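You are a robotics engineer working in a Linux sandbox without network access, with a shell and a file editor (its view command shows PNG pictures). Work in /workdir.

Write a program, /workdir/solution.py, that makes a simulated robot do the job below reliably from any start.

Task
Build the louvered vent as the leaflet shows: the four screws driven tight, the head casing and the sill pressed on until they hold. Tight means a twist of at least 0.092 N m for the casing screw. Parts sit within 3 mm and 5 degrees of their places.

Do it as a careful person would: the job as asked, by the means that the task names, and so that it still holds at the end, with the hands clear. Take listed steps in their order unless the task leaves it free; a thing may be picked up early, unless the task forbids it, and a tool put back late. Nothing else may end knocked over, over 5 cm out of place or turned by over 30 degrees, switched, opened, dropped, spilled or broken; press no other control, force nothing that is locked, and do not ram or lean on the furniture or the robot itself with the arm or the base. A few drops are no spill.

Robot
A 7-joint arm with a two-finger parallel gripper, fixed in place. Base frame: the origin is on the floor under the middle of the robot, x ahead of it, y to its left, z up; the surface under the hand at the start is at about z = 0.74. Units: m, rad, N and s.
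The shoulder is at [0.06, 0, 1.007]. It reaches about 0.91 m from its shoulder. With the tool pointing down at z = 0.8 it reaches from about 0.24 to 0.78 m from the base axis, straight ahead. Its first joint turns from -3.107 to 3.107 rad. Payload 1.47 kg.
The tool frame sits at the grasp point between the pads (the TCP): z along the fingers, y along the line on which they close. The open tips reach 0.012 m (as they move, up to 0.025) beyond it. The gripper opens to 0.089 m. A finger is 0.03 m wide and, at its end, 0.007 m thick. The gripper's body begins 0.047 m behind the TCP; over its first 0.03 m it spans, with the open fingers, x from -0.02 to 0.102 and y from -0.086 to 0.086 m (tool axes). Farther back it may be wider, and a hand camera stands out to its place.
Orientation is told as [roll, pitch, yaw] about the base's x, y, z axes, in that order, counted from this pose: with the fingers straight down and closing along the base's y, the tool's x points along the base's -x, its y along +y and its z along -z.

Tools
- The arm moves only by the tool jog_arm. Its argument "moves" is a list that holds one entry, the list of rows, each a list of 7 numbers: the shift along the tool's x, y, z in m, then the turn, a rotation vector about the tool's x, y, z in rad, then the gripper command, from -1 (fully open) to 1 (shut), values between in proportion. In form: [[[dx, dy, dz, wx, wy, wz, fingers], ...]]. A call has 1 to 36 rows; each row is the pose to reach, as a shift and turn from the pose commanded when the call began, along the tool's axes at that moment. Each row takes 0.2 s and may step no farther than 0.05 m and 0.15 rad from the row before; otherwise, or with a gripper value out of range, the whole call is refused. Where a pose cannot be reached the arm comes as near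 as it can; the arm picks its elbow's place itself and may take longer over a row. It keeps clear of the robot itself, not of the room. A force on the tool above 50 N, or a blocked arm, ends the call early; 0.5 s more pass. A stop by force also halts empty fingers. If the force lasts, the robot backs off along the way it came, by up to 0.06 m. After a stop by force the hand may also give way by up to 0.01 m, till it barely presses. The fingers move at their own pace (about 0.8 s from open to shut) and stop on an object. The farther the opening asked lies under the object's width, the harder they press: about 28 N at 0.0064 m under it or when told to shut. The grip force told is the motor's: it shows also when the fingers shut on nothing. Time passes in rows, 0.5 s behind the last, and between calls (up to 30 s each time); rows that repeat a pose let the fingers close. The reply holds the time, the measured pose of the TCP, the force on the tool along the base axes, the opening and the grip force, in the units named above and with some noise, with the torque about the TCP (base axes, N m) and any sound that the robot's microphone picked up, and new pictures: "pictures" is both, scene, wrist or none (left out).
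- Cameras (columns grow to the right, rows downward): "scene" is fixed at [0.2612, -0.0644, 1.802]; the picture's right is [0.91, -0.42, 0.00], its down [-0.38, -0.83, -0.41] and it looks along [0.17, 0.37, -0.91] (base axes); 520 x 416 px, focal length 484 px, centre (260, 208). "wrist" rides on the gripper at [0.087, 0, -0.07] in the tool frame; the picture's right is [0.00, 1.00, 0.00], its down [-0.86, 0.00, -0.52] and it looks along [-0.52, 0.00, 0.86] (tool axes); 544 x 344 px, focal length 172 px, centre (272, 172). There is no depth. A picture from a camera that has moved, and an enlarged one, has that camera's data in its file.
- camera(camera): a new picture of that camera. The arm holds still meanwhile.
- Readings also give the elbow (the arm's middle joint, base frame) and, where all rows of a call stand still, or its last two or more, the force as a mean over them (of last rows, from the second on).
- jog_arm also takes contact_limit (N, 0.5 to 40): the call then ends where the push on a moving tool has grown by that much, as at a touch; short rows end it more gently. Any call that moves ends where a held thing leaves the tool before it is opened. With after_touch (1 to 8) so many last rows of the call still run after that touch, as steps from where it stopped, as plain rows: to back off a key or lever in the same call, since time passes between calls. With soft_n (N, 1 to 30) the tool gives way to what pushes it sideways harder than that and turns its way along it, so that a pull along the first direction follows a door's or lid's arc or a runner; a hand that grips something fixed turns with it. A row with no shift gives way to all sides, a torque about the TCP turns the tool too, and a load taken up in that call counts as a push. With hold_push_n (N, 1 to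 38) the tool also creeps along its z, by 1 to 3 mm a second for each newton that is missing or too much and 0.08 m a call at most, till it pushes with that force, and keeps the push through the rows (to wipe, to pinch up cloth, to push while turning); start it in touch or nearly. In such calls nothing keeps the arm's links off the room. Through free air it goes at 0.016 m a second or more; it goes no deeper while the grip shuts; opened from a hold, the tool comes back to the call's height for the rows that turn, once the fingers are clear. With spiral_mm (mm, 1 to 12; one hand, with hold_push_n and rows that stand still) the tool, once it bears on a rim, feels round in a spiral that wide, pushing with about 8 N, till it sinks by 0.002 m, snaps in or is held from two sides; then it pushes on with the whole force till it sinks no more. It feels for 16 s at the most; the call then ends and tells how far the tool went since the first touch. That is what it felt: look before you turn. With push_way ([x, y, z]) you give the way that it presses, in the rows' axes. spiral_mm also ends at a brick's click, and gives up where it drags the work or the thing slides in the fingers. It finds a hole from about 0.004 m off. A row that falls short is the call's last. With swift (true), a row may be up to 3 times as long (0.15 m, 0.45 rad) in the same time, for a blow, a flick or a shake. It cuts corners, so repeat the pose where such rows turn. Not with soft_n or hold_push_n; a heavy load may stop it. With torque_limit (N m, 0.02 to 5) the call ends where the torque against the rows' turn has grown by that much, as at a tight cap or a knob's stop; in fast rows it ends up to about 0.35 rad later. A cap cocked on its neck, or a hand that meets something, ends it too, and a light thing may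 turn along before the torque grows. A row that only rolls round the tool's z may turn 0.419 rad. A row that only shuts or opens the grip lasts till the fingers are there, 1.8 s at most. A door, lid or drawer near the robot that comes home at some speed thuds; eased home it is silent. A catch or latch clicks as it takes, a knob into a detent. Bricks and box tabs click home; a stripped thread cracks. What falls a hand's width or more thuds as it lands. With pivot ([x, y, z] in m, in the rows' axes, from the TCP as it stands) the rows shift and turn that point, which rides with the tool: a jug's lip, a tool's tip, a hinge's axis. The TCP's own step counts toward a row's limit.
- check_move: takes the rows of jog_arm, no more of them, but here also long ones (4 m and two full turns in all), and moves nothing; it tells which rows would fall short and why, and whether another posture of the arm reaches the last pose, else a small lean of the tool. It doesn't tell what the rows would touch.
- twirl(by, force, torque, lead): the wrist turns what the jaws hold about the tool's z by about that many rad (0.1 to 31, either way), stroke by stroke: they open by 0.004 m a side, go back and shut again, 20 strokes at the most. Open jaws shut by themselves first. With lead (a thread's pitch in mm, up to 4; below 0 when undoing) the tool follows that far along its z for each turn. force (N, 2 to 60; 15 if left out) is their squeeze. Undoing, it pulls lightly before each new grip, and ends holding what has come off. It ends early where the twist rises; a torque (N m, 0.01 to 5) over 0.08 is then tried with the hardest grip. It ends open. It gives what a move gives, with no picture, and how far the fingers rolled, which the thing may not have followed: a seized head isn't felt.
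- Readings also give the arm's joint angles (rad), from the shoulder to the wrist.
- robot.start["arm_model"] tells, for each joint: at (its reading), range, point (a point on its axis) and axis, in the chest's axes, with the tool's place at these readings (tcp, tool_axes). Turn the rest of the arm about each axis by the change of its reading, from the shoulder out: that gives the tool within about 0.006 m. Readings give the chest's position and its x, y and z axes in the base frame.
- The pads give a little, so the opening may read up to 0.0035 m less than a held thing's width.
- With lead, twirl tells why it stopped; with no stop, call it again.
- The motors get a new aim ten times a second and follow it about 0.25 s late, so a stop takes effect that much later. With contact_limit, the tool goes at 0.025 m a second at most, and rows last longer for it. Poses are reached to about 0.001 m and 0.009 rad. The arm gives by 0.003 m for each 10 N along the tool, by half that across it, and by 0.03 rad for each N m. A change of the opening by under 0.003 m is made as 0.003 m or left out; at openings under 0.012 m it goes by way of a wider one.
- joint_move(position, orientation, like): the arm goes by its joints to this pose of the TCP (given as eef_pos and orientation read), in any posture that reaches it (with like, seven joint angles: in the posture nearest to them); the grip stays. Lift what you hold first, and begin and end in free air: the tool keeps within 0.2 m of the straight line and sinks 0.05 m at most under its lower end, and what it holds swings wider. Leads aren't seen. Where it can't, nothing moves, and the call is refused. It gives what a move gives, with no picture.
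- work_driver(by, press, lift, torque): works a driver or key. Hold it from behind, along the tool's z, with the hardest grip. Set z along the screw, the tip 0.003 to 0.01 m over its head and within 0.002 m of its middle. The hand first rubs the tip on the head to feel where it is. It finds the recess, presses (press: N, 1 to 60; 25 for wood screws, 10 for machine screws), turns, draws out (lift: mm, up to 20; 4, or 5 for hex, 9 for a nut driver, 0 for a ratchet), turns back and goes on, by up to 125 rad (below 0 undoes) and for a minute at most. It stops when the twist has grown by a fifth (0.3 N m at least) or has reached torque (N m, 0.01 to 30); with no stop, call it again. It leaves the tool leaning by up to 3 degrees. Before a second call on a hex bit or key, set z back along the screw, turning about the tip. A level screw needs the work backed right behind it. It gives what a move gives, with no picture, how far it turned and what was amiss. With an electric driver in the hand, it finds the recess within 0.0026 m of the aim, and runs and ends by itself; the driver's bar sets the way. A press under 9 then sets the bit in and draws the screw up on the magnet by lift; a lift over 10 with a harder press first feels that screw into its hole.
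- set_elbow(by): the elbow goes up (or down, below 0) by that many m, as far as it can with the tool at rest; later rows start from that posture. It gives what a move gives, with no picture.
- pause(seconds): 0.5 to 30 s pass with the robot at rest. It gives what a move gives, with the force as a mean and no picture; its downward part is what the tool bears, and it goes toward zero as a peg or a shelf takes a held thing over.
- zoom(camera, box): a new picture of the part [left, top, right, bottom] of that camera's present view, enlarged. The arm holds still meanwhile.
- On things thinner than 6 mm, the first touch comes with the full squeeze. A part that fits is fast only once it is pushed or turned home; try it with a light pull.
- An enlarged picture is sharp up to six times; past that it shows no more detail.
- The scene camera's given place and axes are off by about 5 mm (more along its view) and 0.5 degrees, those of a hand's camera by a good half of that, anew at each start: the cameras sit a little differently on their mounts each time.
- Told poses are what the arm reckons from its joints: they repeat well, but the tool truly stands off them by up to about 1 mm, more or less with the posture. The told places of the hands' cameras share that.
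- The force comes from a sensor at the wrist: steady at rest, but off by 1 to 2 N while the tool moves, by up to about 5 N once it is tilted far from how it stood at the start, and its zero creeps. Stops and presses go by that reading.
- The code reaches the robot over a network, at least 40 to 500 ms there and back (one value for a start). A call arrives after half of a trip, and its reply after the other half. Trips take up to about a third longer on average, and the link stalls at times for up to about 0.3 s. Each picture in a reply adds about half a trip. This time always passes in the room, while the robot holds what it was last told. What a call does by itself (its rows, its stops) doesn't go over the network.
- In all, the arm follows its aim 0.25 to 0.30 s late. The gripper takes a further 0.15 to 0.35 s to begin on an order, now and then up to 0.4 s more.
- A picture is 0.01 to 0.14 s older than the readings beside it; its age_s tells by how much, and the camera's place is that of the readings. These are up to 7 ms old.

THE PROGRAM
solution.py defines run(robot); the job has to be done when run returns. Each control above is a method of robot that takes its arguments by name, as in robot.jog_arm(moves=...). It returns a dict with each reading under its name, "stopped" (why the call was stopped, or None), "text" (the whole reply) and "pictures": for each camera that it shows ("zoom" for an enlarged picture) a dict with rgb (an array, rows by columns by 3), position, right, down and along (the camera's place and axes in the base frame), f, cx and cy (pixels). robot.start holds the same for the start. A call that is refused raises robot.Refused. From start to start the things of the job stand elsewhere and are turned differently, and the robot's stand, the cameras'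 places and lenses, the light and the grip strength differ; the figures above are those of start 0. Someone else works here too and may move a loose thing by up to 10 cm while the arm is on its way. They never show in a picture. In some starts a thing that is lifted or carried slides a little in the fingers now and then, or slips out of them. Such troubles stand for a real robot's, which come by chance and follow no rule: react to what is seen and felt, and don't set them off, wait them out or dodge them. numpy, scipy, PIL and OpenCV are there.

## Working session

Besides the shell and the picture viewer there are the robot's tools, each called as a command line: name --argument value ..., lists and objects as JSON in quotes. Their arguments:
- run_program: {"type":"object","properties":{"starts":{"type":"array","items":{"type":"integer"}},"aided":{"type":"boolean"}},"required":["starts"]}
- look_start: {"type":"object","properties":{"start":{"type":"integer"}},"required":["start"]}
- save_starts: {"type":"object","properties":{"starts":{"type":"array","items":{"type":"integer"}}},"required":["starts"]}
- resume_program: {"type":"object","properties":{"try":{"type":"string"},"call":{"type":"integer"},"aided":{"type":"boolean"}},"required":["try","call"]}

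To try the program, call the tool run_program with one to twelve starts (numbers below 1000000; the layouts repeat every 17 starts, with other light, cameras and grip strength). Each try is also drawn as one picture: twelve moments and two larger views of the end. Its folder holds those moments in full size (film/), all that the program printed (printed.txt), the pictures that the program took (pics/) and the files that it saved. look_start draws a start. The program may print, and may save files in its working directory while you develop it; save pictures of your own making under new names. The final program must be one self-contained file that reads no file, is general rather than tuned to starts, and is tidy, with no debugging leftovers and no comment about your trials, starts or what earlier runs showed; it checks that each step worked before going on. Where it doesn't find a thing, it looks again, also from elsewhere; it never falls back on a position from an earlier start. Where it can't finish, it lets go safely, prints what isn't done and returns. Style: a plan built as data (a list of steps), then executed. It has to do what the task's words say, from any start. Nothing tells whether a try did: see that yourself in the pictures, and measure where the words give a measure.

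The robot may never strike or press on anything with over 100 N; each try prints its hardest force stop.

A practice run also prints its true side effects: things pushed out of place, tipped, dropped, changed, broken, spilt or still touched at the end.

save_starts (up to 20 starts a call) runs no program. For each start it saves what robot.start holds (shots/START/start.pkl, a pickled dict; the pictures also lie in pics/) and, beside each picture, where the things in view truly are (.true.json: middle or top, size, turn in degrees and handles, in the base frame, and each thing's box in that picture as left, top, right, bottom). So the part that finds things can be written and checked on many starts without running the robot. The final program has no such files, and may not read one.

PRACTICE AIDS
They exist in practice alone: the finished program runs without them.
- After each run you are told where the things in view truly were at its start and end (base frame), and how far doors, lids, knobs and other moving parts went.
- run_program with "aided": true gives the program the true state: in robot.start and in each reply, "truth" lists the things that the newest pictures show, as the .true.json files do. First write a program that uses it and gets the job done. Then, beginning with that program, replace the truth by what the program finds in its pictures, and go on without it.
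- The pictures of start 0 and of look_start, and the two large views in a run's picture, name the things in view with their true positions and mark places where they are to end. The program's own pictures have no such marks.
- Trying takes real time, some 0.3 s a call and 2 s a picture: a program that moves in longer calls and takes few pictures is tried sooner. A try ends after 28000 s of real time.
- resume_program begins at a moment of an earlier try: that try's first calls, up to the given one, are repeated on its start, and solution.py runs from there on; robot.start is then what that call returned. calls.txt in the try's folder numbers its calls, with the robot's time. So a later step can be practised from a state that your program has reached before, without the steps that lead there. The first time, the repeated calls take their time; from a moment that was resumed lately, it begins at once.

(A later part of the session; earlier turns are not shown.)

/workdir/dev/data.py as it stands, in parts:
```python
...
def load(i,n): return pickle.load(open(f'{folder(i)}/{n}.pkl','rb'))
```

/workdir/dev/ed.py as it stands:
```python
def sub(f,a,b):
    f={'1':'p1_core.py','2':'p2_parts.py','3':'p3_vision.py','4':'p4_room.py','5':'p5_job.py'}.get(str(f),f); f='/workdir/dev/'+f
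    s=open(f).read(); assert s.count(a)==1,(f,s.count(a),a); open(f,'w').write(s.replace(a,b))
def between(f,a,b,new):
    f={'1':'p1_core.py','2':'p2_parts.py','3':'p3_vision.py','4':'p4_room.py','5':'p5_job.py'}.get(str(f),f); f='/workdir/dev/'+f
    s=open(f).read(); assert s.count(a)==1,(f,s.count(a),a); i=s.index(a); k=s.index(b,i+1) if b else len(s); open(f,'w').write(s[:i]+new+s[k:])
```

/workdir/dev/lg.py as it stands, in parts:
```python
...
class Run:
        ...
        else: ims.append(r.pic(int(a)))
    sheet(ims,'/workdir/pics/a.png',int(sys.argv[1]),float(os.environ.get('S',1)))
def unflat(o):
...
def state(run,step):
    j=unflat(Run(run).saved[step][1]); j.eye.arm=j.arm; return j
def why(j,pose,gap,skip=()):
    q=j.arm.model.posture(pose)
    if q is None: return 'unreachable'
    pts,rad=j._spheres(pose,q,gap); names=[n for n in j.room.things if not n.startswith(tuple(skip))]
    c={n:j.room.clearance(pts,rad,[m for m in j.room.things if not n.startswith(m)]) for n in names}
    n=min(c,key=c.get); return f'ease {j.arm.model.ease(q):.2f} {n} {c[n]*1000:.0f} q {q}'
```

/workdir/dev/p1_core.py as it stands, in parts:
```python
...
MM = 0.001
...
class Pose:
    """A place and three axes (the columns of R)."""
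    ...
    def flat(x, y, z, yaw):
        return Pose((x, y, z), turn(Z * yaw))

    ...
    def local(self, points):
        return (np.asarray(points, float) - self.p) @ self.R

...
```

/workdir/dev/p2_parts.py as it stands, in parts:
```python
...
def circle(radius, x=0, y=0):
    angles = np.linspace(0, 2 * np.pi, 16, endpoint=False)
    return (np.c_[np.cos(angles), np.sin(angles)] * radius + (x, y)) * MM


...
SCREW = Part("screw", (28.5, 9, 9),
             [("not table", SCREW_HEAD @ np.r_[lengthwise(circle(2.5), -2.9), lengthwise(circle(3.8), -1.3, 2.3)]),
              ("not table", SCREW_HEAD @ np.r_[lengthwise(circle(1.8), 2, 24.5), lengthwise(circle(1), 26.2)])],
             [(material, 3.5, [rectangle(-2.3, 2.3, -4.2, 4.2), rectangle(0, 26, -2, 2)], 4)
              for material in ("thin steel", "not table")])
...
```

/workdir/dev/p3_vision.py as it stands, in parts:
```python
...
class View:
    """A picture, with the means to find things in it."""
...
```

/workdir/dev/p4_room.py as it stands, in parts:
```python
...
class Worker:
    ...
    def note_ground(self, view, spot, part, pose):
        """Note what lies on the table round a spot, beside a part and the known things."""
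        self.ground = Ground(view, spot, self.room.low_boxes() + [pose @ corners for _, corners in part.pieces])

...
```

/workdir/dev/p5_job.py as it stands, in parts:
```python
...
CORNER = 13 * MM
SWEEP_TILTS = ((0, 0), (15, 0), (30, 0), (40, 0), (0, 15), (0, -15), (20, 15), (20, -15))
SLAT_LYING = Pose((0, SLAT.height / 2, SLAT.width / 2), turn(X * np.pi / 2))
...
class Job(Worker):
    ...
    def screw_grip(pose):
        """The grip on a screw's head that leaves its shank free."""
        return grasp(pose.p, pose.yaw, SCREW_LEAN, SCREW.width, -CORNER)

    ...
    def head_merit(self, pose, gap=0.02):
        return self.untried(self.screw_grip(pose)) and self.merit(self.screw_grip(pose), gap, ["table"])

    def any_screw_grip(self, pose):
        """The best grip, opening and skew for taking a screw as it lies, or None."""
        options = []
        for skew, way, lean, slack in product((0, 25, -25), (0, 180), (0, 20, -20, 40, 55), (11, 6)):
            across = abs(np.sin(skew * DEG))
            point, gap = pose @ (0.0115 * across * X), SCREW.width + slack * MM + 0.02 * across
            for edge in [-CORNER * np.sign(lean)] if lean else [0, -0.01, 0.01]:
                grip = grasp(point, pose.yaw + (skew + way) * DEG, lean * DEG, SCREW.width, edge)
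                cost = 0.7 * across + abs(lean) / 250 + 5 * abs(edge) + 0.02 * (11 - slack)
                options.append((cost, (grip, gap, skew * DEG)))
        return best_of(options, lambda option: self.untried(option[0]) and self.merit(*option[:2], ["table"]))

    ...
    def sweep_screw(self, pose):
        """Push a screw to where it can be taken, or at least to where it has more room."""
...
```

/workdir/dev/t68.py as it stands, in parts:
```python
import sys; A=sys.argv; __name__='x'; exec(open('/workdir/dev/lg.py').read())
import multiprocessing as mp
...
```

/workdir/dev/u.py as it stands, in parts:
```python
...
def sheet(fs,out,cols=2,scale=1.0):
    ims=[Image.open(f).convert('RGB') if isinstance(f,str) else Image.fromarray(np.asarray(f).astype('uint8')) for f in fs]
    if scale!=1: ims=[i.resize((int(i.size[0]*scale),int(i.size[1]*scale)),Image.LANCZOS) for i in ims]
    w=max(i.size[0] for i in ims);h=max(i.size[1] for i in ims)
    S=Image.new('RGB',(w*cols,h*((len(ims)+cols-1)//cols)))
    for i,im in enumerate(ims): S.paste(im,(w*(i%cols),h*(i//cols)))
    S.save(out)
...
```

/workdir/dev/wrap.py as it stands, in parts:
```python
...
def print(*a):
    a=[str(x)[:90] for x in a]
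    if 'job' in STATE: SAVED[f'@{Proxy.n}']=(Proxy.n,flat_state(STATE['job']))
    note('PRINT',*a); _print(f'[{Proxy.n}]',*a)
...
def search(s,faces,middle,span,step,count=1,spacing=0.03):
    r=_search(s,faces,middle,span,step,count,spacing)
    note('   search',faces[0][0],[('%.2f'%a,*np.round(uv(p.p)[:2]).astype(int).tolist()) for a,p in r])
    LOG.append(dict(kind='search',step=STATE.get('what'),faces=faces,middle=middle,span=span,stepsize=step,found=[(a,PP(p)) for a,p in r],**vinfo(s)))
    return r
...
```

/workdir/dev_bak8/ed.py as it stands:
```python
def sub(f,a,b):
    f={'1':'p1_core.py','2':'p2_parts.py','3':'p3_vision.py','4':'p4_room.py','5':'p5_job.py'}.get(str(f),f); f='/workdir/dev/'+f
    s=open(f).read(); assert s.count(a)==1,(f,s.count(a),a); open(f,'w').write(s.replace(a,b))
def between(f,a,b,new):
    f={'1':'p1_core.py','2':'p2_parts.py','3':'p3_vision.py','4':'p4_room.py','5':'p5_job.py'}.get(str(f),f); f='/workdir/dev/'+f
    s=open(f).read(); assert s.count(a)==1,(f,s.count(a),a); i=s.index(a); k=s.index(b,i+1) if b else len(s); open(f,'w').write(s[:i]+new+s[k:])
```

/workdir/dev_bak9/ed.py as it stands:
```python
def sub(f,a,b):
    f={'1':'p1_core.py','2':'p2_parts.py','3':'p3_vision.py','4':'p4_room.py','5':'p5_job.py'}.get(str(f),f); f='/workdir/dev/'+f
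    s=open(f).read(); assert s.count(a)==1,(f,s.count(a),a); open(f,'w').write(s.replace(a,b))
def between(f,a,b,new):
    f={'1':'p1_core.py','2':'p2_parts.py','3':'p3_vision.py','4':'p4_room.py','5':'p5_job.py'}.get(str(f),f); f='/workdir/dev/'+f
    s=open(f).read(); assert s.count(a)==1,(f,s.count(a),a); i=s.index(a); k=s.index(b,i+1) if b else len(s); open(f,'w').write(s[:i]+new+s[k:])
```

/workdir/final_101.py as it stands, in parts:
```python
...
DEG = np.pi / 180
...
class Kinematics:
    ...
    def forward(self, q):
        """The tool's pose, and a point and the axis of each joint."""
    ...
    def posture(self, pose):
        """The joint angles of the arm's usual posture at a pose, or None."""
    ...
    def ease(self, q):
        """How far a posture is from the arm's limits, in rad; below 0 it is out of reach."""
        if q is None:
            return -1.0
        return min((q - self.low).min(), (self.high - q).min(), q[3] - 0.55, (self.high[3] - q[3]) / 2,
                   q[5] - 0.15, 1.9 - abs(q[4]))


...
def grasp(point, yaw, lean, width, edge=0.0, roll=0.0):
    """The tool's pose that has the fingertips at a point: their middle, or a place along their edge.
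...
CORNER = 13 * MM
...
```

```bash
cd /workdir/runs/101_start139 && wc -l calls.txt && sed -n '255,420p' calls.txt | cut -c1-150 | awk '{printf "%s | ", $0; if (NR%3==0) print ""}' | head -70; ls pics | sed -n '150,175p'
```

```text
551 calls.txt
255 500.3 s jog_arm | 256 501.6 s jog_arm | 257 501.8 s zoom | 
258 504.4 s jog_arm | 259 504.6 s zoom | 260 507.7 s jog_arm | 
261 507.9 s zoom | 262 508.5 s zoom | 263 509.2 s zoom | 
264 509.9 s zoom | 265 510.6 s zoom | 266 511.2 s zoom | 
267 511.9 s zoom | 268 514.6 s jog_arm | 269 514.8 s zoom | 
270 515.5 s zoom | 271 515.9 s zoom | 272 520.2 s jog_arm | 
273 520.4 s zoom | 274 522.7 s jog_arm | 275 527.0 s jog_arm | 
276 527.2 s zoom | 277 528.3 s jog_arm | 278 530.5 s jog_arm | 
279 531.4 s jog_arm | 280 532.9 s jog_arm | 281 533.8 s jog_arm | 
282 537.9 s jog_arm | 283 539.8 s jog_arm | 284 541.1 s jog_arm | 
285 542.1 s jog_arm | 286 548.0 s jog_arm | 287 548.2 s zoom | 
288 548.8 s zoom | 289 549.3 s zoom | 290 550.7 s jog_arm | 
291 556.7 s jog_arm | 292 557.8 s jog_arm | 293 559.7 s joint_move | 
294 561.2 s jog_arm | 295 561.4 s zoom | 296 562.5 s jog_arm | 
297 564.7 s jog_arm | 298 565.6 s jog_arm | 299 567.0 s jog_arm | 
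300 567.9 s jog_arm | 301 572.2 s jog_arm | 302 573.3 s jog_arm | 
303 576.4 s jog_arm | 304 577.7 s jog_arm | 305 579.4 s jog_arm | 
306 585.0 s jog_arm | 307 585.1 s zoom | 308 590.8 s jog_arm | 
309 593.1 s jog_arm | 310 593.3 s zoom | 311 594.0 s zoom | 
312 594.4 s zoom | 313 601.6 s jog_arm | 314 606.0 s jog_arm | 
315 609.0 s jog_arm | 316 610.7 s jog_arm | 317 613.4 s jog_arm | 
318 615.1 s jog_arm | 319 618.9 s jog_arm | 320 619.1 s zoom | 
321 619.7 s zoom | 322 620.1 s zoom | 323 629.1 s jog_arm | 
324 631.5 s jog_arm | 325 631.7 s zoom | 326 632.4 s zoom | 
327 632.8 s zoom | 328 642.0 s jog_arm | 329 645.0 s jog_arm | 
330 645.1 s zoom | 331 647.6 s jog_arm | 332 647.8 s zoom | 
333 648.4 s zoom | 334 648.8 s zoom | 335 651.7 s jog_arm | 
336 651.9 s zoom | 337 653.6 s jog_arm | 338 658.0 s jog_arm | 
339 658.1 s zoom | 340 659.4 s jog_arm | 341 661.5 s jog_arm | 
342 662.5 s jog_arm | 343 664.0 s jog_arm | 344 665.1 s jog_arm | 
345 666.0 s jog_arm | 346 667.5 s jog_arm | 347 671.7 s jog_arm | 
348 673.7 s joint_move | 349 675.0 s jog_arm | 350 675.2 s zoom | 
351 675.9 s zoom | 352 676.3 s zoom | 353 679.3 s jog_arm | 
354 679.4 s zoom | 355 681.2 s jog_arm | 356 685.4 s jog_arm | 
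357 686.7 s jog_arm | 358 686.9 s zoom | 359 688.8 s jog_arm | 
360 691.1 s jog_arm | 361 692.8 s jog_arm | 362 694.3 s jog_arm | 
363 695.4 s jog_arm | 364 697.8 s jog_arm | 365 698.7 s jog_arm | 
366 700.2 s jog_arm | 367 705.4 s jog_arm | 368 705.6 s zoom | 
369 706.3 s zoom | 370 706.6 s zoom | 371 708.6 s jog_arm | 
372 709.9 s jog_arm | 373 710.1 s zoom | 374 710.8 s zoom | 
375 711.2 s zoom | 376 713.9 s jog_arm | 377 714.1 s zoom | 
378 715.7 s jog_arm | 379 719.6 s jog_arm | 380 719.8 s zoom | 
381 721.1 s jog_arm | 382 723.4 s jog_arm | 383 725.1 s jog_arm | 
384 726.5 s jog_arm | 385 727.4 s jog_arm | 386 730.9 s jog_arm | 
387 732.7 s jog_arm | 388 734.0 s jog_arm | 389 735.0 s jog_arm | 
390 738.9 s jog_arm | 391 739.1 s zoom | 392 739.8 s zoom | 
393 740.3 s zoom | 394 741.5 s jog_arm | 395 747.5 s jog_arm | 
396 747.7 s zoom | 397 748.9 s jog_arm | 398 750.9 s jog_arm | 
399 751.8 s jog_arm | 400 753.2 s jog_arm | 401 754.1 s jog_arm | 
402 760.8 s jog_arm | 403 763.5 s jog_arm | 404 764.6 s jog_arm | 
405 767.5 s jog_arm | 406 768.8 s jog_arm | 407 769.8 s jog_arm | 
408 775.0 s jog_arm | 409 776.5 s jog_arm | 410 776.7 s zoom | 
411 779.4 s jog_arm | 412 779.6 s zoom | 413 780.3 s zoom | 
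414 781.0 s zoom | 415 781.8 s zoom | 416 782.5 s zoom | 
417 783.2 s zoom | 418 784.0 s zoom | 419 786.9 s jog_arm | 
420 787.1 s zoom | 331_zoom.png
337_zoom.json
337_zoom.png
350_zoom.json
350_zoom.png
353_zoom.json
353_zoom.png
354_zoom.json
354_zoom.png
355_zoom.json
355_zoom.png
364_zoom.json
364_zoom.png
365_zoom.json
365_zoom.png
366_zoom.json
366_zoom.png
369_zoom.json
369_zoom.png
370_zoom.json
370_zoom.png
371_zoom.json
371_zoom.png
375_zoom.json
375_zoom.png
377_zoom.json
```

```bash
cd /workdir/dev && sed -n 1,338p p1_core.py
```

```text
"""Builds the louvered vent: nine slats, two side casings, four screws, the sill and the head casing.

Things are found with the camera on the hand and fitted by touch. PLAN, at the end, lists the steps.
"""

from collections import defaultdict, namedtuple
from contextlib import contextmanager, suppress
from functools import cache
from itertools import pairwise, product

import cv2
import numpy as np
from scipy import ndimage
from scipy.optimize import least_squares
from scipy.spatial.transform import Rotation

X, Y, Z = np.eye(3)
MM = 0.001
DEG = np.pi / 180
TOOL_DOWN = np.diag([-1.0, 1.0, -1.0])


class Trouble(Exception):
    """A step could not be done."""


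# ---------------------------------------------------------------- geometry

def unit(v):
    v = np.asarray(v, float)
    return v / np.linalg.norm(v)


def turn(vector):
    return cv2.Rodrigues(np.asarray(vector, float))[0]


def turn_of(R):
    return Rotation.from_matrix(R).as_rotvec()


def turn_between(a, b):
    """The rotation vector of the least turn that takes one unit vector to another."""
    axis = np.cross(a, b)
    sine = np.linalg.norm(axis)
    return axis * np.arctan2(sine, a @ b) / max(sine, 1e-12)


def heading(yaw):
    return np.array([np.cos(yaw), np.sin(yaw), 0.0])


def axes_from(z, x):
    """Axes whose z is given and whose x lies as near to x as it can."""
    z = unit(z)
    x = unit(x - z * (x @ z))
    return np.column_stack([x, np.cross(z, x), z])


class Pose:
    """A place and three axes (the columns of R)."""

    def __init__(self, p=(0, 0, 0), R=np.eye(3)):
        self.p, self.R = np.array(p, float), np.array(R, float)

    @staticmethod
    def flat(x, y, z, yaw):
        return Pose((x, y, z), turn(Z * yaw))

    def __matmul__(self, other):
        if isinstance(other, Pose):
            return Pose(self.p + self.R @ other.p, self.R @ other.R)
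        return self.p + np.asarray(other, float) @ self.R.T

    def __add__(self, shift):
        return Pose(self.p + shift, self.R)

    def __sub__(self, shift):
        return Pose(self.p - shift, self.R)

    def inv(self):
        return Pose(-self.R.T @ self.p, self.R.T)

    def local(self, points):
        return (np.asarray(points, float) - self.p) @ self.R

    def toward(self, other, share):
        spin = turn_of(self.R.T @ other.R)
        return Pose(self.p + share * (other.p - self.p), self.R @ turn(share * spin))

    def gap_to(self, other):
        """The distance and the angle between two poses."""
        return np.linalg.norm(other.p - self.p), np.linalg.norm(turn_of(self.R.T @ other.R))

    x = property(lambda self: self.R[:, 0])
    y = property(lambda self: self.R[:, 1])
    z = property(lambda self: self.R[:, 2])
    yaw = property(lambda self: np.arctan2(self.R[1, 0], self.R[0, 0]))


# ---------------------------------------------------------------- the arm

class Kinematics:
    """The arm's joints, as robot.start tells them."""

    def __init__(self, start):
        model = start["arm_model"]
        chest = Pose(start["chest position"], np.array(start["chest axes"]).T)
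        self.at = np.array(model["at"])
        self.low, self.high = np.array(model["range"]).T
        self.points = chest @ np.array(model["point"])
        self.axes = np.array([chest.R @ unit(a) for a in model["axis"]])
        tool_axes = Rotation.from_matrix(np.array(model["tool_axes"]).T).as_matrix()
        self.tool = chest @ Pose(model["tcp"], tool_axes)
        self.shoulder = self.points[1]

    def outward(self, point):
        """The yaw of the way from the shoulder to a point."""
        return np.arctan2(point[1] - self.shoulder[1], point[0] - self.shoulder[0])

    def forward(self, q):
        """The tool's pose, and a point and the axis of each joint."""
        R, t = np.eye(3), np.zeros(3)
        points, axes = np.empty((7, 3)), np.empty((7, 3))
        for i in range(7):
            points[i], axes[i] = R @ self.points[i] + t, R @ self.axes[i]
            step = turn(self.axes[i] * (q[i] - self.at[i]))
            t = t + R @ (self.points[i] - step @ self.points[i])
            R = R @ step
        return Pose(t, R) @ self.tool, points, axes

    def solve(self, pose, q, rounds=40):
        """Joint angles near q for a pose, the elbow up; None if there are none."""
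        q = np.array(q, float)
        free = [0, 1, 3, 4, 5, 6]
        q[2] = 0.0
        for _ in range(rounds):
            tool, points, axes = self.forward(q)
            miss = np.r_[pose.p - tool.p, 0.3 * cv2.Rodrigues(pose.R @ tool.R.T)[0].ravel()]
            if np.linalg.norm(miss) < 1e-4:
                q[6] = (q[6] + np.pi) % (2 * np.pi) - np.pi
                return q
            J = np.r_[np.cross(axes, tool.p - points).T, 0.3 * axes.T][:, free]
            step = np.linalg.solve(J.T @ J + 2e-5 * np.eye(6), J.T @ miss)
            q[free] += step * min(1.0, 0.5 / np.abs(step).max())
            q[3] = max(q[3], 0.42)
        return None

    def posture(self, pose):
        """The joint angles of the arm's usual posture at a pose, or None."""
        wrist = pose.p - 0.25 * pose.z
        if np.linalg.norm(wrist - self.shoulder) > 0.73:
            return None
        q = np.array([self.outward(wrist), 0.5, 0.0, 1.5, 0.0, 1.1, 0.0])
        tool = self.forward(q)[0]
        q[6] = np.arctan2(pose.x @ tool.y, pose.x @ tool.x)
        return self.solve(pose, q)

    def ease(self, q):
        """How far a posture is from the arm's limits, in rad; below 0 it is out of reach."""
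        if q is None:
            return -1.0
        return min((q - self.low).min(), (self.high - q).min(), q[3] - 0.55, (self.high[3] - q[3]) / 2,
                   q[5] - 0.15, 1.9 - abs(q[4]))


class Arm:
    """Moves the tool by poses in the base frame."""

    OPEN = 0.089

    def __init__(self, robot):
        self.robot = robot
        self.model = Kinematics(robot.start)
        self.fingers, self.sounds = -1.0, []
        self._read(robot.start)
        self.aim, self.readings = self.tool, 1

    def _read(self, reply):
        self.reply = reply
        R = Rotation.from_euler("xyz", reply["orientation"]).as_matrix() @ TOOL_DOWN
        self.tool = Pose(reply["eef_pos"], R)
        self.q = np.array(reply["joint angles"])
        self.force = np.array(reply["force"])
        self.moment = np.array(reply["moment"])
        self.gap = reply["finger_gap"]
        self.sounds += [line for line in reply.get("text", "").splitlines() if line.startswith("heard")]

    def _jog(self, poses, **options):
        """One call. Rows count from the commanded pose, which is tracked in self.aim."""
        rows = []
        for pose in poses:
            step = self.aim.inv() @ pose
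            rows.append([*map(float, step.p), *map(float, turn_of(step.R)), self.fingers])
        before = self.aim
        self._read(self.robot.jog_arm(moves=[rows], **options))
        distance, angle = self.tool.gap_to(poses[-1])
        yielding = "hold_push_n" in options or "soft_n" in options
        if self.reply["stopped"] and not yielding and "contact_limit" in options:
            way = poses[-1].p - before.p
            share = (self.tool.p - before.p) @ way / max(way @ way, 1e-12)
            self.aim = before.toward(poses[-1], np.clip(share, 0, 1))
            self.readings = min(self.readings, 4)
        elif self.reply["stopped"] or yielding or distance > 0.008 or angle > 0.06:
            self.aim, self.readings = self.tool, 1
        else:
            self.aim = poses[-1]
        return self.reply["stopped"]

    def follow(self, poses, step=0.045, spin=0.14, hold=0, **options):
        """Go through the poses on straight lines. Tells why the arm was stopped, or None."""
        rows, last = [], self.aim
        for pose in poses:
            distance, angle = last.gap_to(pose)
            count = max(1, int(np.ceil(max(distance / step, angle / spin) - 1e-6)))
            rows += [last.toward(pose, (k + 1) / count) for k in range(count)]
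            last = pose
        rows += [last] * hold
        while rows:
            count, spun = 1, 0.0
            while count < min(36, len(rows)) and spun < 2.5:
                spun += rows[count - 1].gap_to(rows[count])[1]
                count += 1
            stopped = self._jog(rows[:count], **options)
            if stopped or self.aim.gap_to(rows[count - 1])[0] > 1e-4:
                return stopped or "fell short"
            rows = rows[count:]
        return None

    def move(self, pose, **options):
        return self.follow([pose], **options)

    def glide(self, poses, **options):
        """A move through free air, whose end also refines the tracked command."""
        stopped = self.follow(poses, **options)
        if stopped:
            raise Trouble(f"the arm was stopped on its way: {stopped}")
        self.readings = min(self.readings + 1, 8)
        self.aim = self.aim.toward(self.tool, 1 / self.readings)

    def unwinding(self):
        """The postures by which the arm regains its usual one; none if it has not drifted from it."""
        usual = self.model.posture(self.aim)
        if usual is None or np.abs(self.q - usual).max() < 0.6:
            return []
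        return np.linspace(self.q, usual, 12)

    def unwind(self):
        orientation = Rotation.from_matrix(self.aim.R @ TOOL_DOWN).as_euler("xyz")
        with suppress(self.robot.Refused):
            self._read(self.robot.joint_move(position=self.aim.p.tolist(), orientation=orientation.tolist(),
                                             like=self.model.posture(self.aim).tolist()))
            self.aim, self.readings = self.tool, 1

    def set_gap(self, gap):
        self.fingers = float(np.clip(1 - 2 * gap / self.OPEN, -1, 1))
        self._jog([self.aim])
        return self.gap

    def heard(self, sound):
        """Whether a sound was heard since self.sounds was last cleared."""
        return any(sound in line for line in self.sounds)

    def bear_down(self, force, rows, **options):
        self.move(self.aim, hold=rows, hold_push_n=force, push_way=(self.aim.R.T @ -Z).tolist(), **options)

    def ease_off(self, height, **options):
        """Rise from a push, in which the command lay deeper than the tool."""
        self.move(self.aim + height * Z, **options)
        self.aim, self.readings = self.tool, 1

    def raised(self, pose, height):
        """A pose lifted to a height, and drawn in toward the shoulder as far as the reach demands."""
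        inward = unit((self.model.shoulder - pose.p) * (1, 1, 0))
        for draw in np.arange(0, 0.2, 0.02):
            raised = pose + max(0, height - pose.p[2]) * Z + draw * inward
            if raised.gap_to(pose)[0] < 1e-6 or self.model.ease(self.model.posture(raised)) > 0.05:
                return raised
        return pose + max(0, height - pose.p[2]) * Z

    def routes(self, start, goal, height, level):
        """The ways from above one pose to above another: by the joints, or straight with the load kept level."""
        first, last = self.raised(start, height), self.raised(goal, height)
        q0, q1 = self.model.posture(first), self.model.posture(last)
        if q0 is None or q1 is None:
            return
        if start is self.aim:
            q0[6] += 2 * np.pi * np.round((self.q[6] - q0[6]) / (2 * np.pi))
        distance = first.gap_to(last)[0]
        if not level:
            count = max(1, int(np.abs(q1 - q0).max() / 0.1), int(distance / 0.04))
            yield [first, *(self.model.forward(q0 + (q1 - q0) * k / count)[0] for k in range(1, count)), last]
            return
        change = last.R @ first.R.T
        tilt = turn_between(change[2], Z)
        nearest = Pose(R=change @ turn(-tilt)).yaw
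        for twist in (nearest, nearest - np.copysign(2 * np.pi, nearest)):
            count = max(1, int(np.hypot(twist, np.linalg.norm(tilt)) / 0.11), int(distance / 0.025))
            way = [Pose(first.p + share * (last.p - first.p), turn(share * twist * Z) @ turn(share * tilt) @ first.R)
                   for share in np.linspace(0, 1, count + 1)]
            postures = [q0] + [self.model.posture(pose) for pose in way[1:]]
            if all(self.model.ease(q) > 0 for q in postures[1:-1]) and np.abs(np.diff(postures, axis=0)).max() < 0.5:
                yield way


def finger_reach(gap):
    """How far the fingertips reach beyond the TCP."""
    return (25 - 13 * (gap / Arm.OPEN) ** 2.5) * MM


def hand_blocks(gap):
    """The corners of the two fingers and of the palm, in the tool's axes."""
    finger = np.array([(x * MM, gap / 2 + y * MM, finger_reach(gap) - back * MM)
                       for x in (-16, 16) for y, back in ((0, 0), (8, 0), (0, 60), (22, 60))])
    palm = np.array([(x, y, z) for x in (-28, 30) for y in (-75, 75) for z in (-45, -90)]) * MM
    return finger, finger * (1, -1, 1), palm


def hand_spheres(gap):
    """The hand as spheres in the tool's axes: rows of x, y, z and radius."""
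    inner, tip, knuckle = gap / MM / 2, finger_reach(gap) / MM, 48 + 26 * gap / Arm.OPEN
    half = [(x, inner + 3.5, tip - back, 3.5) for x in (-12.5, -6, 0, 6, 12.5) for back in (3.5, 12, 22)]
    half += [(x, inner + 9, tip - back, 4) for x in (-4, 4) for back in (10, 17, 25, 34)]
    half += [(x, y, z, radius) for x in (-7, 7) for y, z, radius in (
        (inner + 8, tip - 48, 9), ((inner + 8 + knuckle) / 2, -36, 11), (knuckle, -45, 12), (knuckle, -62, 12))]
    half += [(x, y, z, 14) for x in (-14, 16) for y in (12, 38) for z in (-59, -80)]
    half += [(-42, 8, -94, 14), (-42, 8, -121, 14), (0, 13, -110, 40), (0, 13, -145, 40), (0, 0, -190, 50),
             (0, 0, -247, 65), (55, 0, -100, 18), (91, 0, -84, 23), (91, 0, -102, 23)]
    return np.r_[half, np.array(half) * (1, -1, 1, 1)] * MM


def grasp(point, yaw, lean, width, edge=0.0, roll=0.0):
    """The tool's pose that has the fingertips at a point: their middle, or a place along their edge.

    The camera points toward the yaw; a lean above 0 raises it, about the line on which the jaws close.
    """
    R = turn(heading(yaw) * roll) @ axes_from(-Z, heading(yaw)) @ turn(Y * lean)
    return Pose(np.asarray(point) + 3 * MM * Z - R @ (edge, 0, finger_reach(width) - 3 * MM), R)
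```

```bash
cd /workdir/dev && cat > t70.py <<'EOF'
__name__='x'; exec(open('/workdir/dev/lg.py').read())
d='/workdir/runs/101_start139/pics/'
fs=sorted(glob.glob(d+'*_zoom.json'),key=lambda f:int(f.split('/')[-1].split('_')[0]))
ims=[];last=None
for f in fs:
    P=json.load(open(f)); n=int(f.split('/')[-1].split('_')[0])
    if n<300: continue
    c=np.array(P['position']); A=np.array([P['right'],P['down'],P['along']])
    im=np.array(Image.open(f[:-4]+'png').convert('RGB')); h,w=im.shape[:2]
    def pr(p):
        v=A@(np.array(p)-c); return np.array([P['cx']+P['f']*v[0]/v[2],P['cy']+P['f']*v[1]/v[2]]),v[2]
    a,za=pr((0.879,-0.081,0.743)); b,zb=pr((0.943,-0.036,0.743))
    ins=[z>0 and 0<q[0]<w and 0<q[1]<h for q,z in((a,za),(b,zb))]
    if all(ins) and (last is None or np.linalg.norm(c-last)>0.005):
        last=c
        cv2.circle(im,tuple(np.int32(a)),22,(255,0,255),1); cv2.circle(im,tuple(np.int32(b)),22,(0,255,255),1)
        cv2.putText(im,str(n),(4,20),0,0.7,(255,255,0),2); ims.append(cv2.resize(im,(408,258))); print(n,end=' ')
sheet(ims[:12],'/workdir/pics/a.png',3,1)
EOF
python3 t70.py
```

```text
312 353 364 369 472 480 485 514 516 521 538 548 553 571 593 600 
```

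View /workdir/pics/a.png

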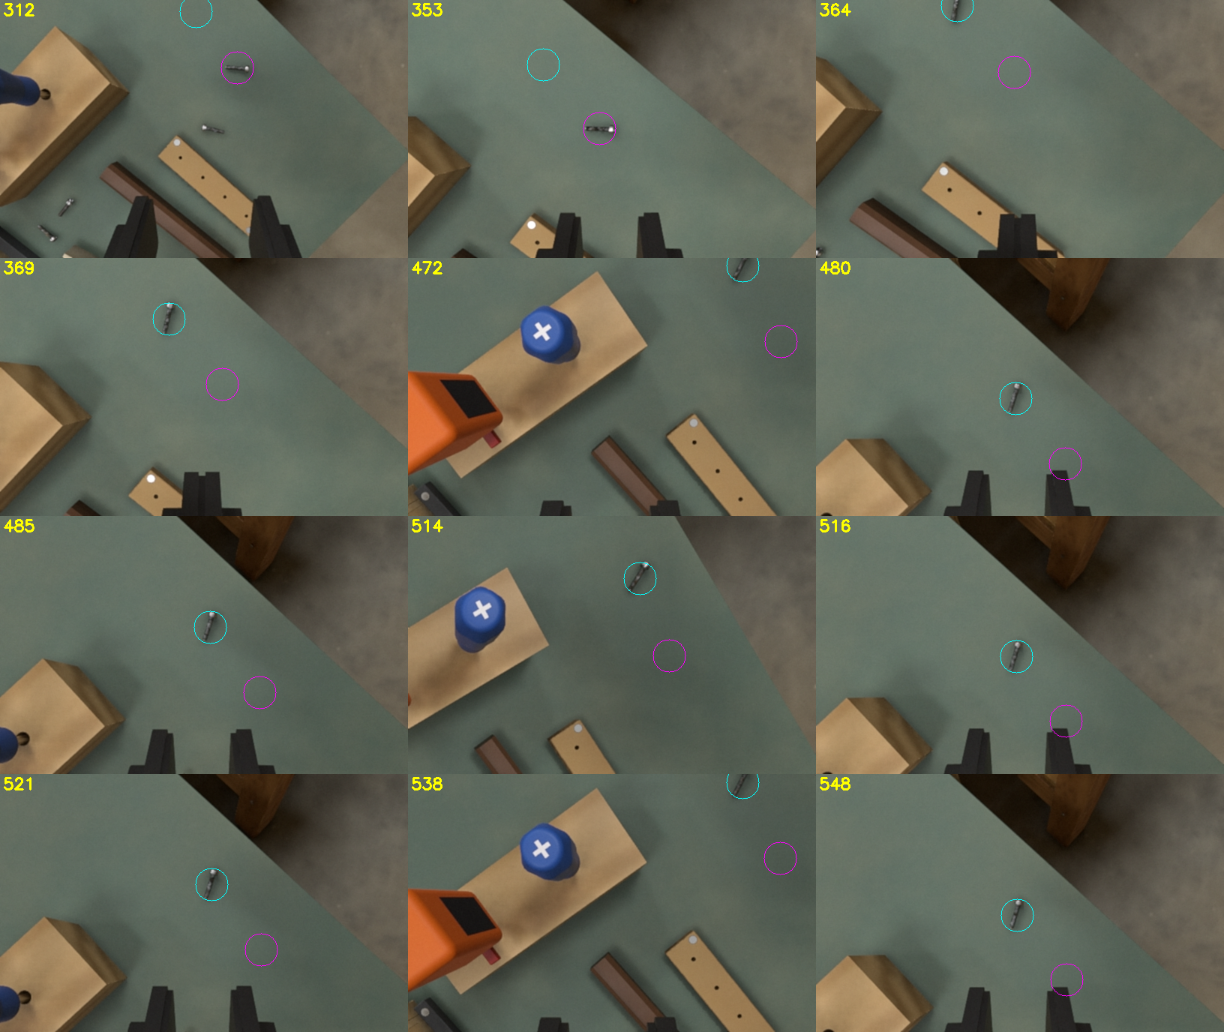

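```bash
cd /workdir/runs && for d in $(ls -d 0[6-9]*_start* ); do s=${d##*start}; if [ $((s%17)) = 3 ] && [ -f $d/log.pkl ]; then echo $d $(grep -c . $d/log.txt) $(grep -c SWEEP $d/log.txt); fi; done
```

```text
061_start37 392 1
064_start37 71 0
065_start37 87 0
066_start54 381 1
069_start71 361 1
084_start88 359 1
```

```bash
cd /workdir/runs && for d in 061_start37 066_start54 069_start71 084_start88; do echo $d; grep -B3 -A9 SWEEP $d/log.txt | cut -c1-190; done
```

```text
061_start37
[399]    search thin steel [('0.42', 537, -51), ('0.21', 517, -29), ('0.21', 499, -142)]
[400]    fit screw share 0.91 at [535.9 -51.1   0. ] d [1.  0.9 0. ] [ 0.   0.  -3.1]
[400]    fit screw share 0.52 at [522.5 -32.5   0. ] d [-0.9  0.4  0. ] [ 0.   0.  -3.6]
[401]    SWEEP [-35.4 -35.4   0. ] [ 0.4  0.4 -0.9] 0.2970079141160044
[404]     jog_arm {'contact_limit': 2} stop: stopped in row 10: touch [] F [-0.2, -1.1, -0.1] M [0.12, -0.11, 0.08] gap 0.0 z 0.7636
[404]    feel short 1.9 tcp [532.8 -37.6  24. ] q [-0.2  1.4  0.4  0.6 -0.4  0.6 -1.6]
[406]    feel short 0.5 tcp [498.  -72.8  28. ] q [-0.4  1.1  0.4  1.2 -0.5  0.4 -1.4]
[409]    search thin steel [('0.46', 507, -82), ('0.22', 498, -53), ('0.21', 415, -44)]
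[410]    fit screw share 1.00 at [506.8 -81.1   0. ] d [ 1.  -0.2  0. ] [0.  0.  1.1]
[410]    fit screw share 0.45 at [498.8 -59.5   0. ] d [-1.  -0.2  0. ] [0. 0. 1.]
[411]    PINCH 0.028452365234813988 -25.0 40.00000000000001
[414]    UNWIND [-0.6  1.1  0.6  1.1  0.1  0.6 -1.2] [-0.2  1.1  0.   1.   0.8  0.8 -1.5] took 2.6000000000000227
[416]    fit screw share 1.00 at [506.6 -81.1   0. ] d [0.1 0.1 0. ] [ 0.   0.  -0.3]
066_start54
[363]    search thin steel [('0.43', 536, -50), ('0.39', 450, -58), ('0.23', 517, -27)]
[364]    fit screw share 1.00 at [535.5 -49.9   0. ] d [0.4 0.1 0. ] [ 0.   0.  -2.6]
[364]    fit screw share 0.47 at [521.9 -31.2   0. ] d [-0.3  1.   0. ] [ 0.   0.  -3.1]
[365]    SWEEP [-35.4 -35.4   0. ] [ 0.4  0.4 -0.9] 0.41191040606835205
[368]     jog_arm {'contact_limit': 2} stop: stopped in row 10: touch [] F [-0.5, 0.1, 0.8] M [-0.03, -0.02, -0.03] gap 0.0 z 0.7625
[368]    feel short 1.0 tcp [533.2 -36.3  23.2] q [-0.2  1.4  0.1  0.7 -0.1  0.6 -1.7]
[370]    feel short 1.1 tcp [498.5 -71.7  27.6] q [-0.2  1.1  0.1  1.2 -0.1  0.3 -1.6]
[373]    search thin steel [('0.47', 451, -57), ('0.45', 493, -79), ('0.23', 493, -46)]
[374]    fit screw share 1.00 at [492.8 -79.2   0. ] d [-0.  -0.2  0. ] [0.  0.  0.7]
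[374]    fit screw share 0.45 at [492.8 -56.2   0. ] d [-0.  -0.2  0. ] [0.  0.  1.2]
[375]    PINCH 0.02 0.0 54.99999999999999
[378]    fit screw share 0.60 at [492.7 -79.8   0. ] d [-0.6  0.1  0. ] [ 0.   0.  -0.1]
[380]     jog_arm {'contact_limit': 2} stop: stopped in row 7: touch [] F [-0.2, 0.5, 0.6] M [-0.04, -0.03, -0.06] gap 0.02 z 0.7663
069_start71
[384]    search thin steel [('0.43', 536, -51), ('0.22', 516, -29), ('0.21', 413, -46)]
[385]    fit screw share 1.00 at [535.3 -51.3   0. ] d [0.4 0.4 0. ] [ 0.   0.  -2.7]
[385]    fit screw share 0.53 at [521.8 -32.7   0. ] d [-0.3  0.8  0. ] [ 0.   0.  -3.3]
[386]    SWEEP [-35.4 -35.4   0. ] [ 0.4  0.4 -0.9] 0.37603742808826346
[389]     jog_arm {'contact_limit': 2} stop: stopped in row 9: touch [] F [0.3, -0.8, -0.4] M [0.1, 0.02, 0.04] gap 0.0 z 0.7634
[389]    feel short 1.2 tcp [532.5 -38.3  23.4] q [ 0.   1.4 -0.4  0.7  0.6  0.6  1.2]
[391]    feel short 0.7 tcp [497.4 -72.9  27.4] q [ 0.1  1.1 -0.3  1.2  0.6  0.4  1.1]
[394]    search thin steel [('0.38', 504, -82), ('0.21', 414, -44), ('0.18', 387, -65)]
[395]    fit screw share 1.00 at [504.1 -81.3   0. ] d [0.3 0.  0. ] [0.  0.  0.3]
[395]    fit screw share 0.44 at [499.5 -58.7   0. ] d [-0.4 -0.3  0. ] [0. 0. 1.]
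[396]    PINCH 0.028452365234813988 -25.0 40.00000000000001
[399]    fit screw share 0.65 at [504.3 -81.5   0. ] d [-0.2 -0.1  0. ] [0.  0.  0.5]
[401]     jog_arm {'contact_limit': 2} stop: stopped in row 7: touch [] F [-0.3, -1.0, 0.4] M [0.14, -0.04, 0.07] gap 0.0279 z 0.7687
084_start88
[355]    search thin steel [('0.40', 450, -59), ('0.38', 537, -51), ('0.22', 414, -45)]
[356]    fit screw share 1.00 at [535.8 -50.5   0. ] d [0.6 0.5 0. ] [ 0.   0.  -2.9]
[356]    fit screw share 0.48 at [522.1 -32.1   0. ] d [-0.5  0.5  0. ] [ 0.   0.  -2.4]
[357]    SWEEP [-35.4 -35.4   0. ] [ 0.4  0.4 -0.9] 0.3225439742328816
[360]     jog_arm {'contact_limit': 2} stop: stopped in row 9: touch [] F [-0.2, -0.3, 1.1] M [0.02, 0.0, 0.04] gap 0.0 z 0.7632
[360]    feel short 1.7 tcp [533.3 -36.9  23.8] q [-0.2  1.4  0.3  0.6 -0.3  0.6 -1.6]
[362]     jog_arm {'contact_limit': 5} stop: stopped in row 2: touch [] F [-0.5, -0.5, 1.3] M [0.03, -0.03, 0.02] gap 0.0 z 0.7674
[362]    feel short 5.5 tcp [501.  -68.4  28. ] q [-0.3  1.1  0.3  1.2 -0.3  0.4 -1.5]
[365]    search thin steel [('0.42', 508, -78), ('0.41', 451, -59), ('0.21', 467, -86)]
[366]    fit screw share 1.00 at [507.8 -77.9   0. ] d [ 0.5 -0.1  0. ] [ 0.   0.  -0.9]
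[366]    fit screw share 0.45 at [500.5 -56.    0. ] d [-0.5  0.4  0. ] [ 0.   0.  -0.5]
[367]    PINCH 0.028452365234813988 -25.0 40.00000000000001
[370]    fit screw share 1.00 at [507.6 -78.1   0. ] d [-0.1  0.2  0. ] [ 0.   0.  -0.4]
```

```bash
cd /workdir/dev && cat > t71.py <<'EOF'
__name__='x'; exec(open('/workdir/dev/lg.py').read())
note=print
r=Run('084_start88'); print([k for k in r.saved if 'screw' in k])
j=state('084_start88','stand screw 2'); j.tried=[]
d='/workdir/runs/101_start139/pics/'
e=r.views[357]
def view(n):
    P=json.load(open(d+f'{n}_zoom.json')); P['rgb']=np.array(Image.open(d+f'{n}_zoom.png').convert('RGB'))
    return View(P,Pose(),e['table'],e['hand'])
print(sorted(int(f.split('/')[-1].split('_')[0]) for f in glob.glob(d+'*_zoom.json'))[170:200])
v=view(369)
sp=np.array((0.943,-0.036,j.table))
found=v.search(SCREW.faces,sp,0.125,MM,3,0.03); print([(a,p.p,np.degrees(p.yaw)) for a,p in found])
pose=found[0][1]; print(pose.p*1000, np.degrees(pose.yaw), j.frame.local(pose.p)*1000, j.arm.model.shoulder)
j.note_ground(v,pose.p,SCREW,pose)
print('head',j.head_merit(pose),why(j,j.screw_grip(pose),0.015,['table']),'any',j.any_screw_grip(pose))
class Done(Exception): pass
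def stop(*a): raise Done
j.arm.set_gap=stop
base=SWEEP_TILTS
for extra in ((),((55,0),),((55,0),(65,0))):
    SWEEP_TILTS=base+extra; j.tried=[]; t=time.time()
    try: j.sweep_screw(pose)
    except Done: print('  start',j.tried[0].p*1000, why(j,j.tried[0],MM,['table']))
    except Trouble as x: print(x)
    print(time.time()-t)
EOF
python3 t71.py
```

```text
['stand screw 1', 'stand screw 2', 'stand screw 3', 'stand screw 4', 'drive screw 1', 'drive screw 2', 'drive screw 3', 'drive screw 4']
[546, 548, 549, 550, 553, 554, 555, 562, 571, 572, 573, 578, 579, 580, 581, 582, 583, 584, 586, 588, 589, 592, 593, 594, 595, 596, 597, 598, 600, 601]
[(np.float64(0.3584674298763275), array([ 1. , -0. ,  0.7]), np.float64(164.0)), (np.float64(0.22113516926765442), array([ 0.9, -0. ,  0.7]), np.float64(-15.999999999999988)), (np.float64(0.13022902607917786), array([ 0.9, -0.1,  0.7]), np.float64(-140.0))]
[956.  -38.  739.4] 164.0 [553.3  43.5   0. ] [0.1 0.  1. ]
head -1.0 unreachable any None
no way to take or shift the screw
6.682217597961426
   SWEEP [-15. -26.   0.] [ 0.4  0.7 -0.6] 0.15117856013023348
  start [920.1 -21.5 759.5] ease 0.06 litter -37 q [-0.   1.5  0.   0.6  1.1  0.3  0.3]
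9.00688648223877
   SWEEP [-15. -26.   0.] [ 0.4  0.7 -0.6] 0.15117856013023348
  start [920.1 -21.5 759.5] ease 0.06 litter -37 q [-0.   1.5  0.   0.6  1.1  0.3  0.3]
12.088648796081543
```

```bash
cd /workdir && cat > solution.py <<'EOF'
def run(robot):
    s=robot.start
    print(s["eef_pos"], s["orientation"], s["force"], s["joint angles"], s.get("stopped"))
    r=robot.camera(camera="wrist")
    print([(t["name"],t.get("middle")) for t in r.get("truth") or [] if "screw" in t["name"]])
EOF
```

```text
(no output)
```

resume_program --try "101_start139" --call 316 --aided true

```text
start 139: the program ran to its end; ended at 611 s after 1 calls; force stops 0; side effects: none; picture: runs/102_start139/film.png
truly, at the start (base frame, m): louver slat middle [0.197, 0.409, 0.774], turned 45.0 degrees; louver slat middle [0.216, 0.428, 0.774], turned 45.0 degrees; louver slat middle [0.236, 0.448, 0.774], turned 45.0 degrees; louver slat middle [0.256, 0.468, 0.774], turned 45.0 degrees; louver slat middle [0.276, 0.488, 0.774], turned 45.0 degrees; louver slat middle [0.296, 0.508, 0.774], turned 45.0 degrees; louver slat middle [0.315, 0.527, 0.774], turned 45.0 degrees; louver slat middle [0.335, 0.547, 0.774], turned 45.0 degrees; louver slat middle [0.355, 0.567, 0.774], turned 45.0 degrees; side casing middle [0.298, 0.242, 0.746], turned -41.0 degrees; side casing middle [0.408, 0.248, 0.746], turned -44.0 degrees; head casing middle [0.598, 0.069, 0.755], turned -34.0 degrees; dark sill middle [0.7, 0.01, 0.753], turned -43.0 degrees; casing screw middle [0.879, -0.081, 0.743], turned 13.0 degrees; casing screw middle [0.808, -0.049, 0.743], turned -38.0 degrees
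truly, at the end (base frame, m): louver slat middle [0.455, 0.402, 0.767], turned -45.0 degrees; louver slat middle [0.613, 0.243, 0.767], turned -45.0 degrees; louver slat middle [0.593, 0.263, 0.767], turned -45.0 degrees; louver slat middle [0.573, 0.283, 0.767], turned -45.0 degrees; louver slat middle [0.553, 0.302, 0.767], turned -45.0 degrees; louver slat middle [0.533, 0.322, 0.767], turned -45.0 degrees; louver slat middle [0.514, 0.342, 0.767], turned -45.0 degrees; louver slat middle [0.494, 0.362, 0.767], turned -45.0 degrees; louver slat middle [0.474, 0.382, 0.767], turned -45.0 degrees; side casing middle [0.481, 0.27, 0.796], turned -45.0 degrees; side casing middle [0.586, 0.374, 0.796], turned -45.0 degrees; head casing middle [0.598, 0.069, 0.755], turned -34.0 degrees; dark sill middle [0.7, 0.01, 0.753], turned -43.0 degrees; casing screw middle [0.944, -0.034, 0.743], turned -89.0 degrees; cross screwdriver middle [0.85, 0.113, 0.841], turned -50.0 degrees; tool block middle [0.823, 0.144, 0.775], turned -50.0 degrees
[0.8848, -0.0819, 0.7635] [-0.524, 0.002, 1.574] [0.2, -0.2, 1.1] [-0.096, 1.361, -0.035, 0.654, 0.145, 0.609, 1.377] None
[('casing screw', None), ('casing screw', None), ('cross screwdriver', None)]
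```

resume_program --try "101_start139" --call 314 --aided true

```text
start 139: the program ran to its end; ended at 606 s after 1 calls; force stops 0; side effects: none; picture: runs/103_start139/film.png
truly, at the start (base frame, m): louver slat middle [0.197, 0.409, 0.774], turned 45.0 degrees; louver slat middle [0.216, 0.428, 0.774], turned 45.0 degrees; louver slat middle [0.236, 0.448, 0.774], turned 45.0 degrees; louver slat middle [0.256, 0.468, 0.774], turned 45.0 degrees; louver slat middle [0.276, 0.488, 0.774], turned 45.0 degrees; louver slat middle [0.296, 0.508, 0.774], turned 45.0 degrees; louver slat middle [0.315, 0.527, 0.774], turned 45.0 degrees; louver slat middle [0.335, 0.547, 0.774], turned 45.0 degrees; louver slat middle [0.355, 0.567, 0.774], turned 45.0 degrees; side casing middle [0.298, 0.242, 0.746], turned -41.0 degrees; side casing middle [0.408, 0.248, 0.746], turned -44.0 degrees; head casing middle [0.598, 0.069, 0.755], turned -34.0 degrees; dark sill middle [0.7, 0.01, 0.753], turned -43.0 degrees; casing screw middle [0.879, -0.081, 0.743], turned 13.0 degrees; casing screw middle [0.808, -0.049, 0.743], turned -38.0 degrees
truly, at the end (base frame, m): louver slat middle [0.455, 0.402, 0.767], turned -45.0 degrees; louver slat middle [0.613, 0.243, 0.767], turned -45.0 degrees; louver slat middle [0.593, 0.263, 0.767], turned -45.0 degrees; louver slat middle [0.573, 0.283, 0.767], turned -45.0 degrees; louver slat middle [0.553, 0.302, 0.767], turned -45.0 degrees; louver slat middle [0.533, 0.322, 0.767], turned -45.0 degrees; louver slat middle [0.514, 0.342, 0.767], turned -45.0 degrees; louver slat middle [0.494, 0.362, 0.767], turned -45.0 degrees; louver slat middle [0.474, 0.382, 0.767], turned -45.0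 degrees; side casing middle [0.481, 0.27, 0.796], turned -45.0 degrees; side casing middle [0.586, 0.374, 0.796], turned -45.0 degrees; head casing middle [0.598, 0.069, 0.755], turned -34.0 degrees; dark sill middle [0.7, 0.01, 0.753], turned -43.0 degrees; casing screw middle [0.944, -0.034, 0.743], turned -89.0 degrees; cross screwdriver middle [0.85, 0.113, 0.841], turned -50.0 degrees; tool block middle [0.823, 0.144, 0.775], turned -50.0 degrees
[0.885, -0.082, 0.7809] [-0.525, 0.002, 1.574] [0.0, -0.1, 0.8] [-0.094, 1.318, -0.037, 0.684, 0.143, 0.621, 1.377] None
[('casing screw', None), ('casing screw', None), ('cross screwdriver', None)]
```

```bash
cd /workdir && cp final_101.py solution.py && cd dev && cat > t72.py <<'EOF'
__name__='x'; exec(open('/workdir/dev/lg.py').read())
note=lambda *a:None
j=state('084_start88','stand screw 2'); j.tried=[]
m=j.arm.model
# how far out can the fingertip's low edge get, by tilt
for tilt in (30,40,45,50,55,60,65):
    best=None
    for r in np.arange(0.85,1.0,0.002):
        g=grasp(np.array((r,0,j.table)),0,tilt*DEG,0,-CORNER)
        q=m.posture(g)
        if m.ease(q)>0: best=(r,q,why(j,g,MM,['litter']))
    print(tilt,'%.3f'%best[0],best[2])
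for r in (0.90,0.92,0.94,0.95):
    g=grasp(np.array((r,0,j.table)),0,55*DEG,0,-CORNER); print(r, why(j,g,MM,['litter','table']), np.linalg.norm(g.p-0.25*g.z-m.shoulder))
print(m.low,m.high)
for q4 in (0.3,0.35,0.4,0.45,0.5,0.55,0.7):
    t,p,a=m.forward(np.array([0,1.4,0,q4,0,0.3,0])); print(q4,np.linalg.norm(p[5]-m.shoulder), np.linalg.norm(t.p-m.shoulder))
EOF
python3 t72.py
```

```text
30 0.892 ease 0.03 stand -13 q [ 0.   1.4  0.   0.6 -0.   0.6 -0. ]
40 0.920 ease 0.01 stand -5 q [ 0.   1.5  0.   0.6  0.   0.4 -0. ]
45 0.930 ease 0.02 stand -6 q [ 0.   1.5  0.   0.6  0.   0.3 -0. ]
50 0.936 ease 0.01 stand -6 q [ 0.   1.5  0.   0.6  0.   0.2 -0. ]Traceback (most recent call last):
  File "/workdir/dev/t72.py", line 12, in <module>
    print(tilt,'%.3f'%best[0],best[2])
                      ~~~~^^^
TypeError: 'NoneType' object is not subscriptable
```

```bash
cd /workdir/dev && cat > e_.py <<'EOF'
from ed import *
sub(5,"SWEEP_TILTS = ((0, 0), (15, 0), (30, 0), (40, 0), (0, 15),","SWEEP_TILTS = ((0, 0), (15, 0), (30, 0), (40, 0), (50, 0), (0, 15),")
sub(5,"(0, 20, -20, 40, 55), (11, 6)):","(0, 20, -20, 40, 48, 55), (11, 6)):")
EOF
python3 e_.py; cat > t72.py <<'EOF'
__name__='x'; exec(open('/workdir/dev/lg.py').read())
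note=lambda *a:None
r=Run('084_start88'); j=state('084_start88','stand screw 2'); j.tried=[]
d='/workdir/runs/101_start139/pics/'
e=r.views[357]
def view(n):
    P=json.load(open(d+f'{n}_zoom.json')); P['rgb']=np.array(Image.open(d+f'{n}_zoom.png').convert('RGB'))
    return View(P,Pose(),e['table'],e['hand'])
v=view(369)
p0=v.search(SCREW.faces,np.array((0.943,-0.036,j.table)),0.125,MM,3,0.03)[0][1]
j.note_ground(v,p0.p,SCREW,p0)
class Done(Exception): pass
def stop(*a): raise Done
j.arm.set_gap=stop
def nt(*a): print('   ',*a,end='')
for rad in (0.915,0.93,0.944):
  for yaw in range(0,360,45):
    pose=Pose.flat(rad,-0.036,j.table,yaw*DEG); pose=pose-(pose.x*0.012)
    print(rad,yaw,end=' '); j.tried=[]
    c=j.any_screw_grip(pose)
    if c: print('grip skew',c[2]/DEG); continue
    note=nt
    try: j.sweep_screw(pose)
    except Done: print()
    except Trouble as x: print(x)
EOF
python3 t72.py
```

```text
0.915 0 grip skew 25.0
0.915 45 grip skew -25.0
0.915 90        SWEEP [-15. -26.   0.] [ 0.4  0.7 -0.6] 0.259059363387993
0.915 135 grip skew 25.0
0.915 180 grip skew 0.0
0.915 225 grip skew -25.0
0.915 270        SWEEP [-25.  -43.3   0. ] [ 0.4  0.7 -0.6] 0.1733920945220098
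0.915 315 grip skew 25.0
0.93 0 grip skew 0.0
0.93 45 grip skew -25.0
0.93 90        SWEEP [-15. -26.   0.] [ 0.4  0.7 -0.6] 0.13891003858097328
0.93 135        SWEEP [-40.  -69.3   0. ] [ 0.4  0.7 -0.6] 0.12222510754601726
0.93 180        SWEEP [ -7.8 -29.    0. ] [ 0.2  0.7 -0.6] 0.1483936067169921
0.93 225        SWEEP [-26. -15.   0.] [ 0.7  0.4 -0.6] 0.06426023801366348
0.93 270 no way to take or shift the screw
0.93 315 grip skew 25.0
0.944 0 grip skew 0.0
0.944 45 no way to take or shift the screw
0.944 90 no way to take or shift the screw
0.944 135 no way to take or shift the screw
0.944 180 no way to take or shift the screw
0.944 225 no way to take or shift the screw
0.944 270 no way to take or shift the screw
0.944 315 no way to take or shift the screw
```

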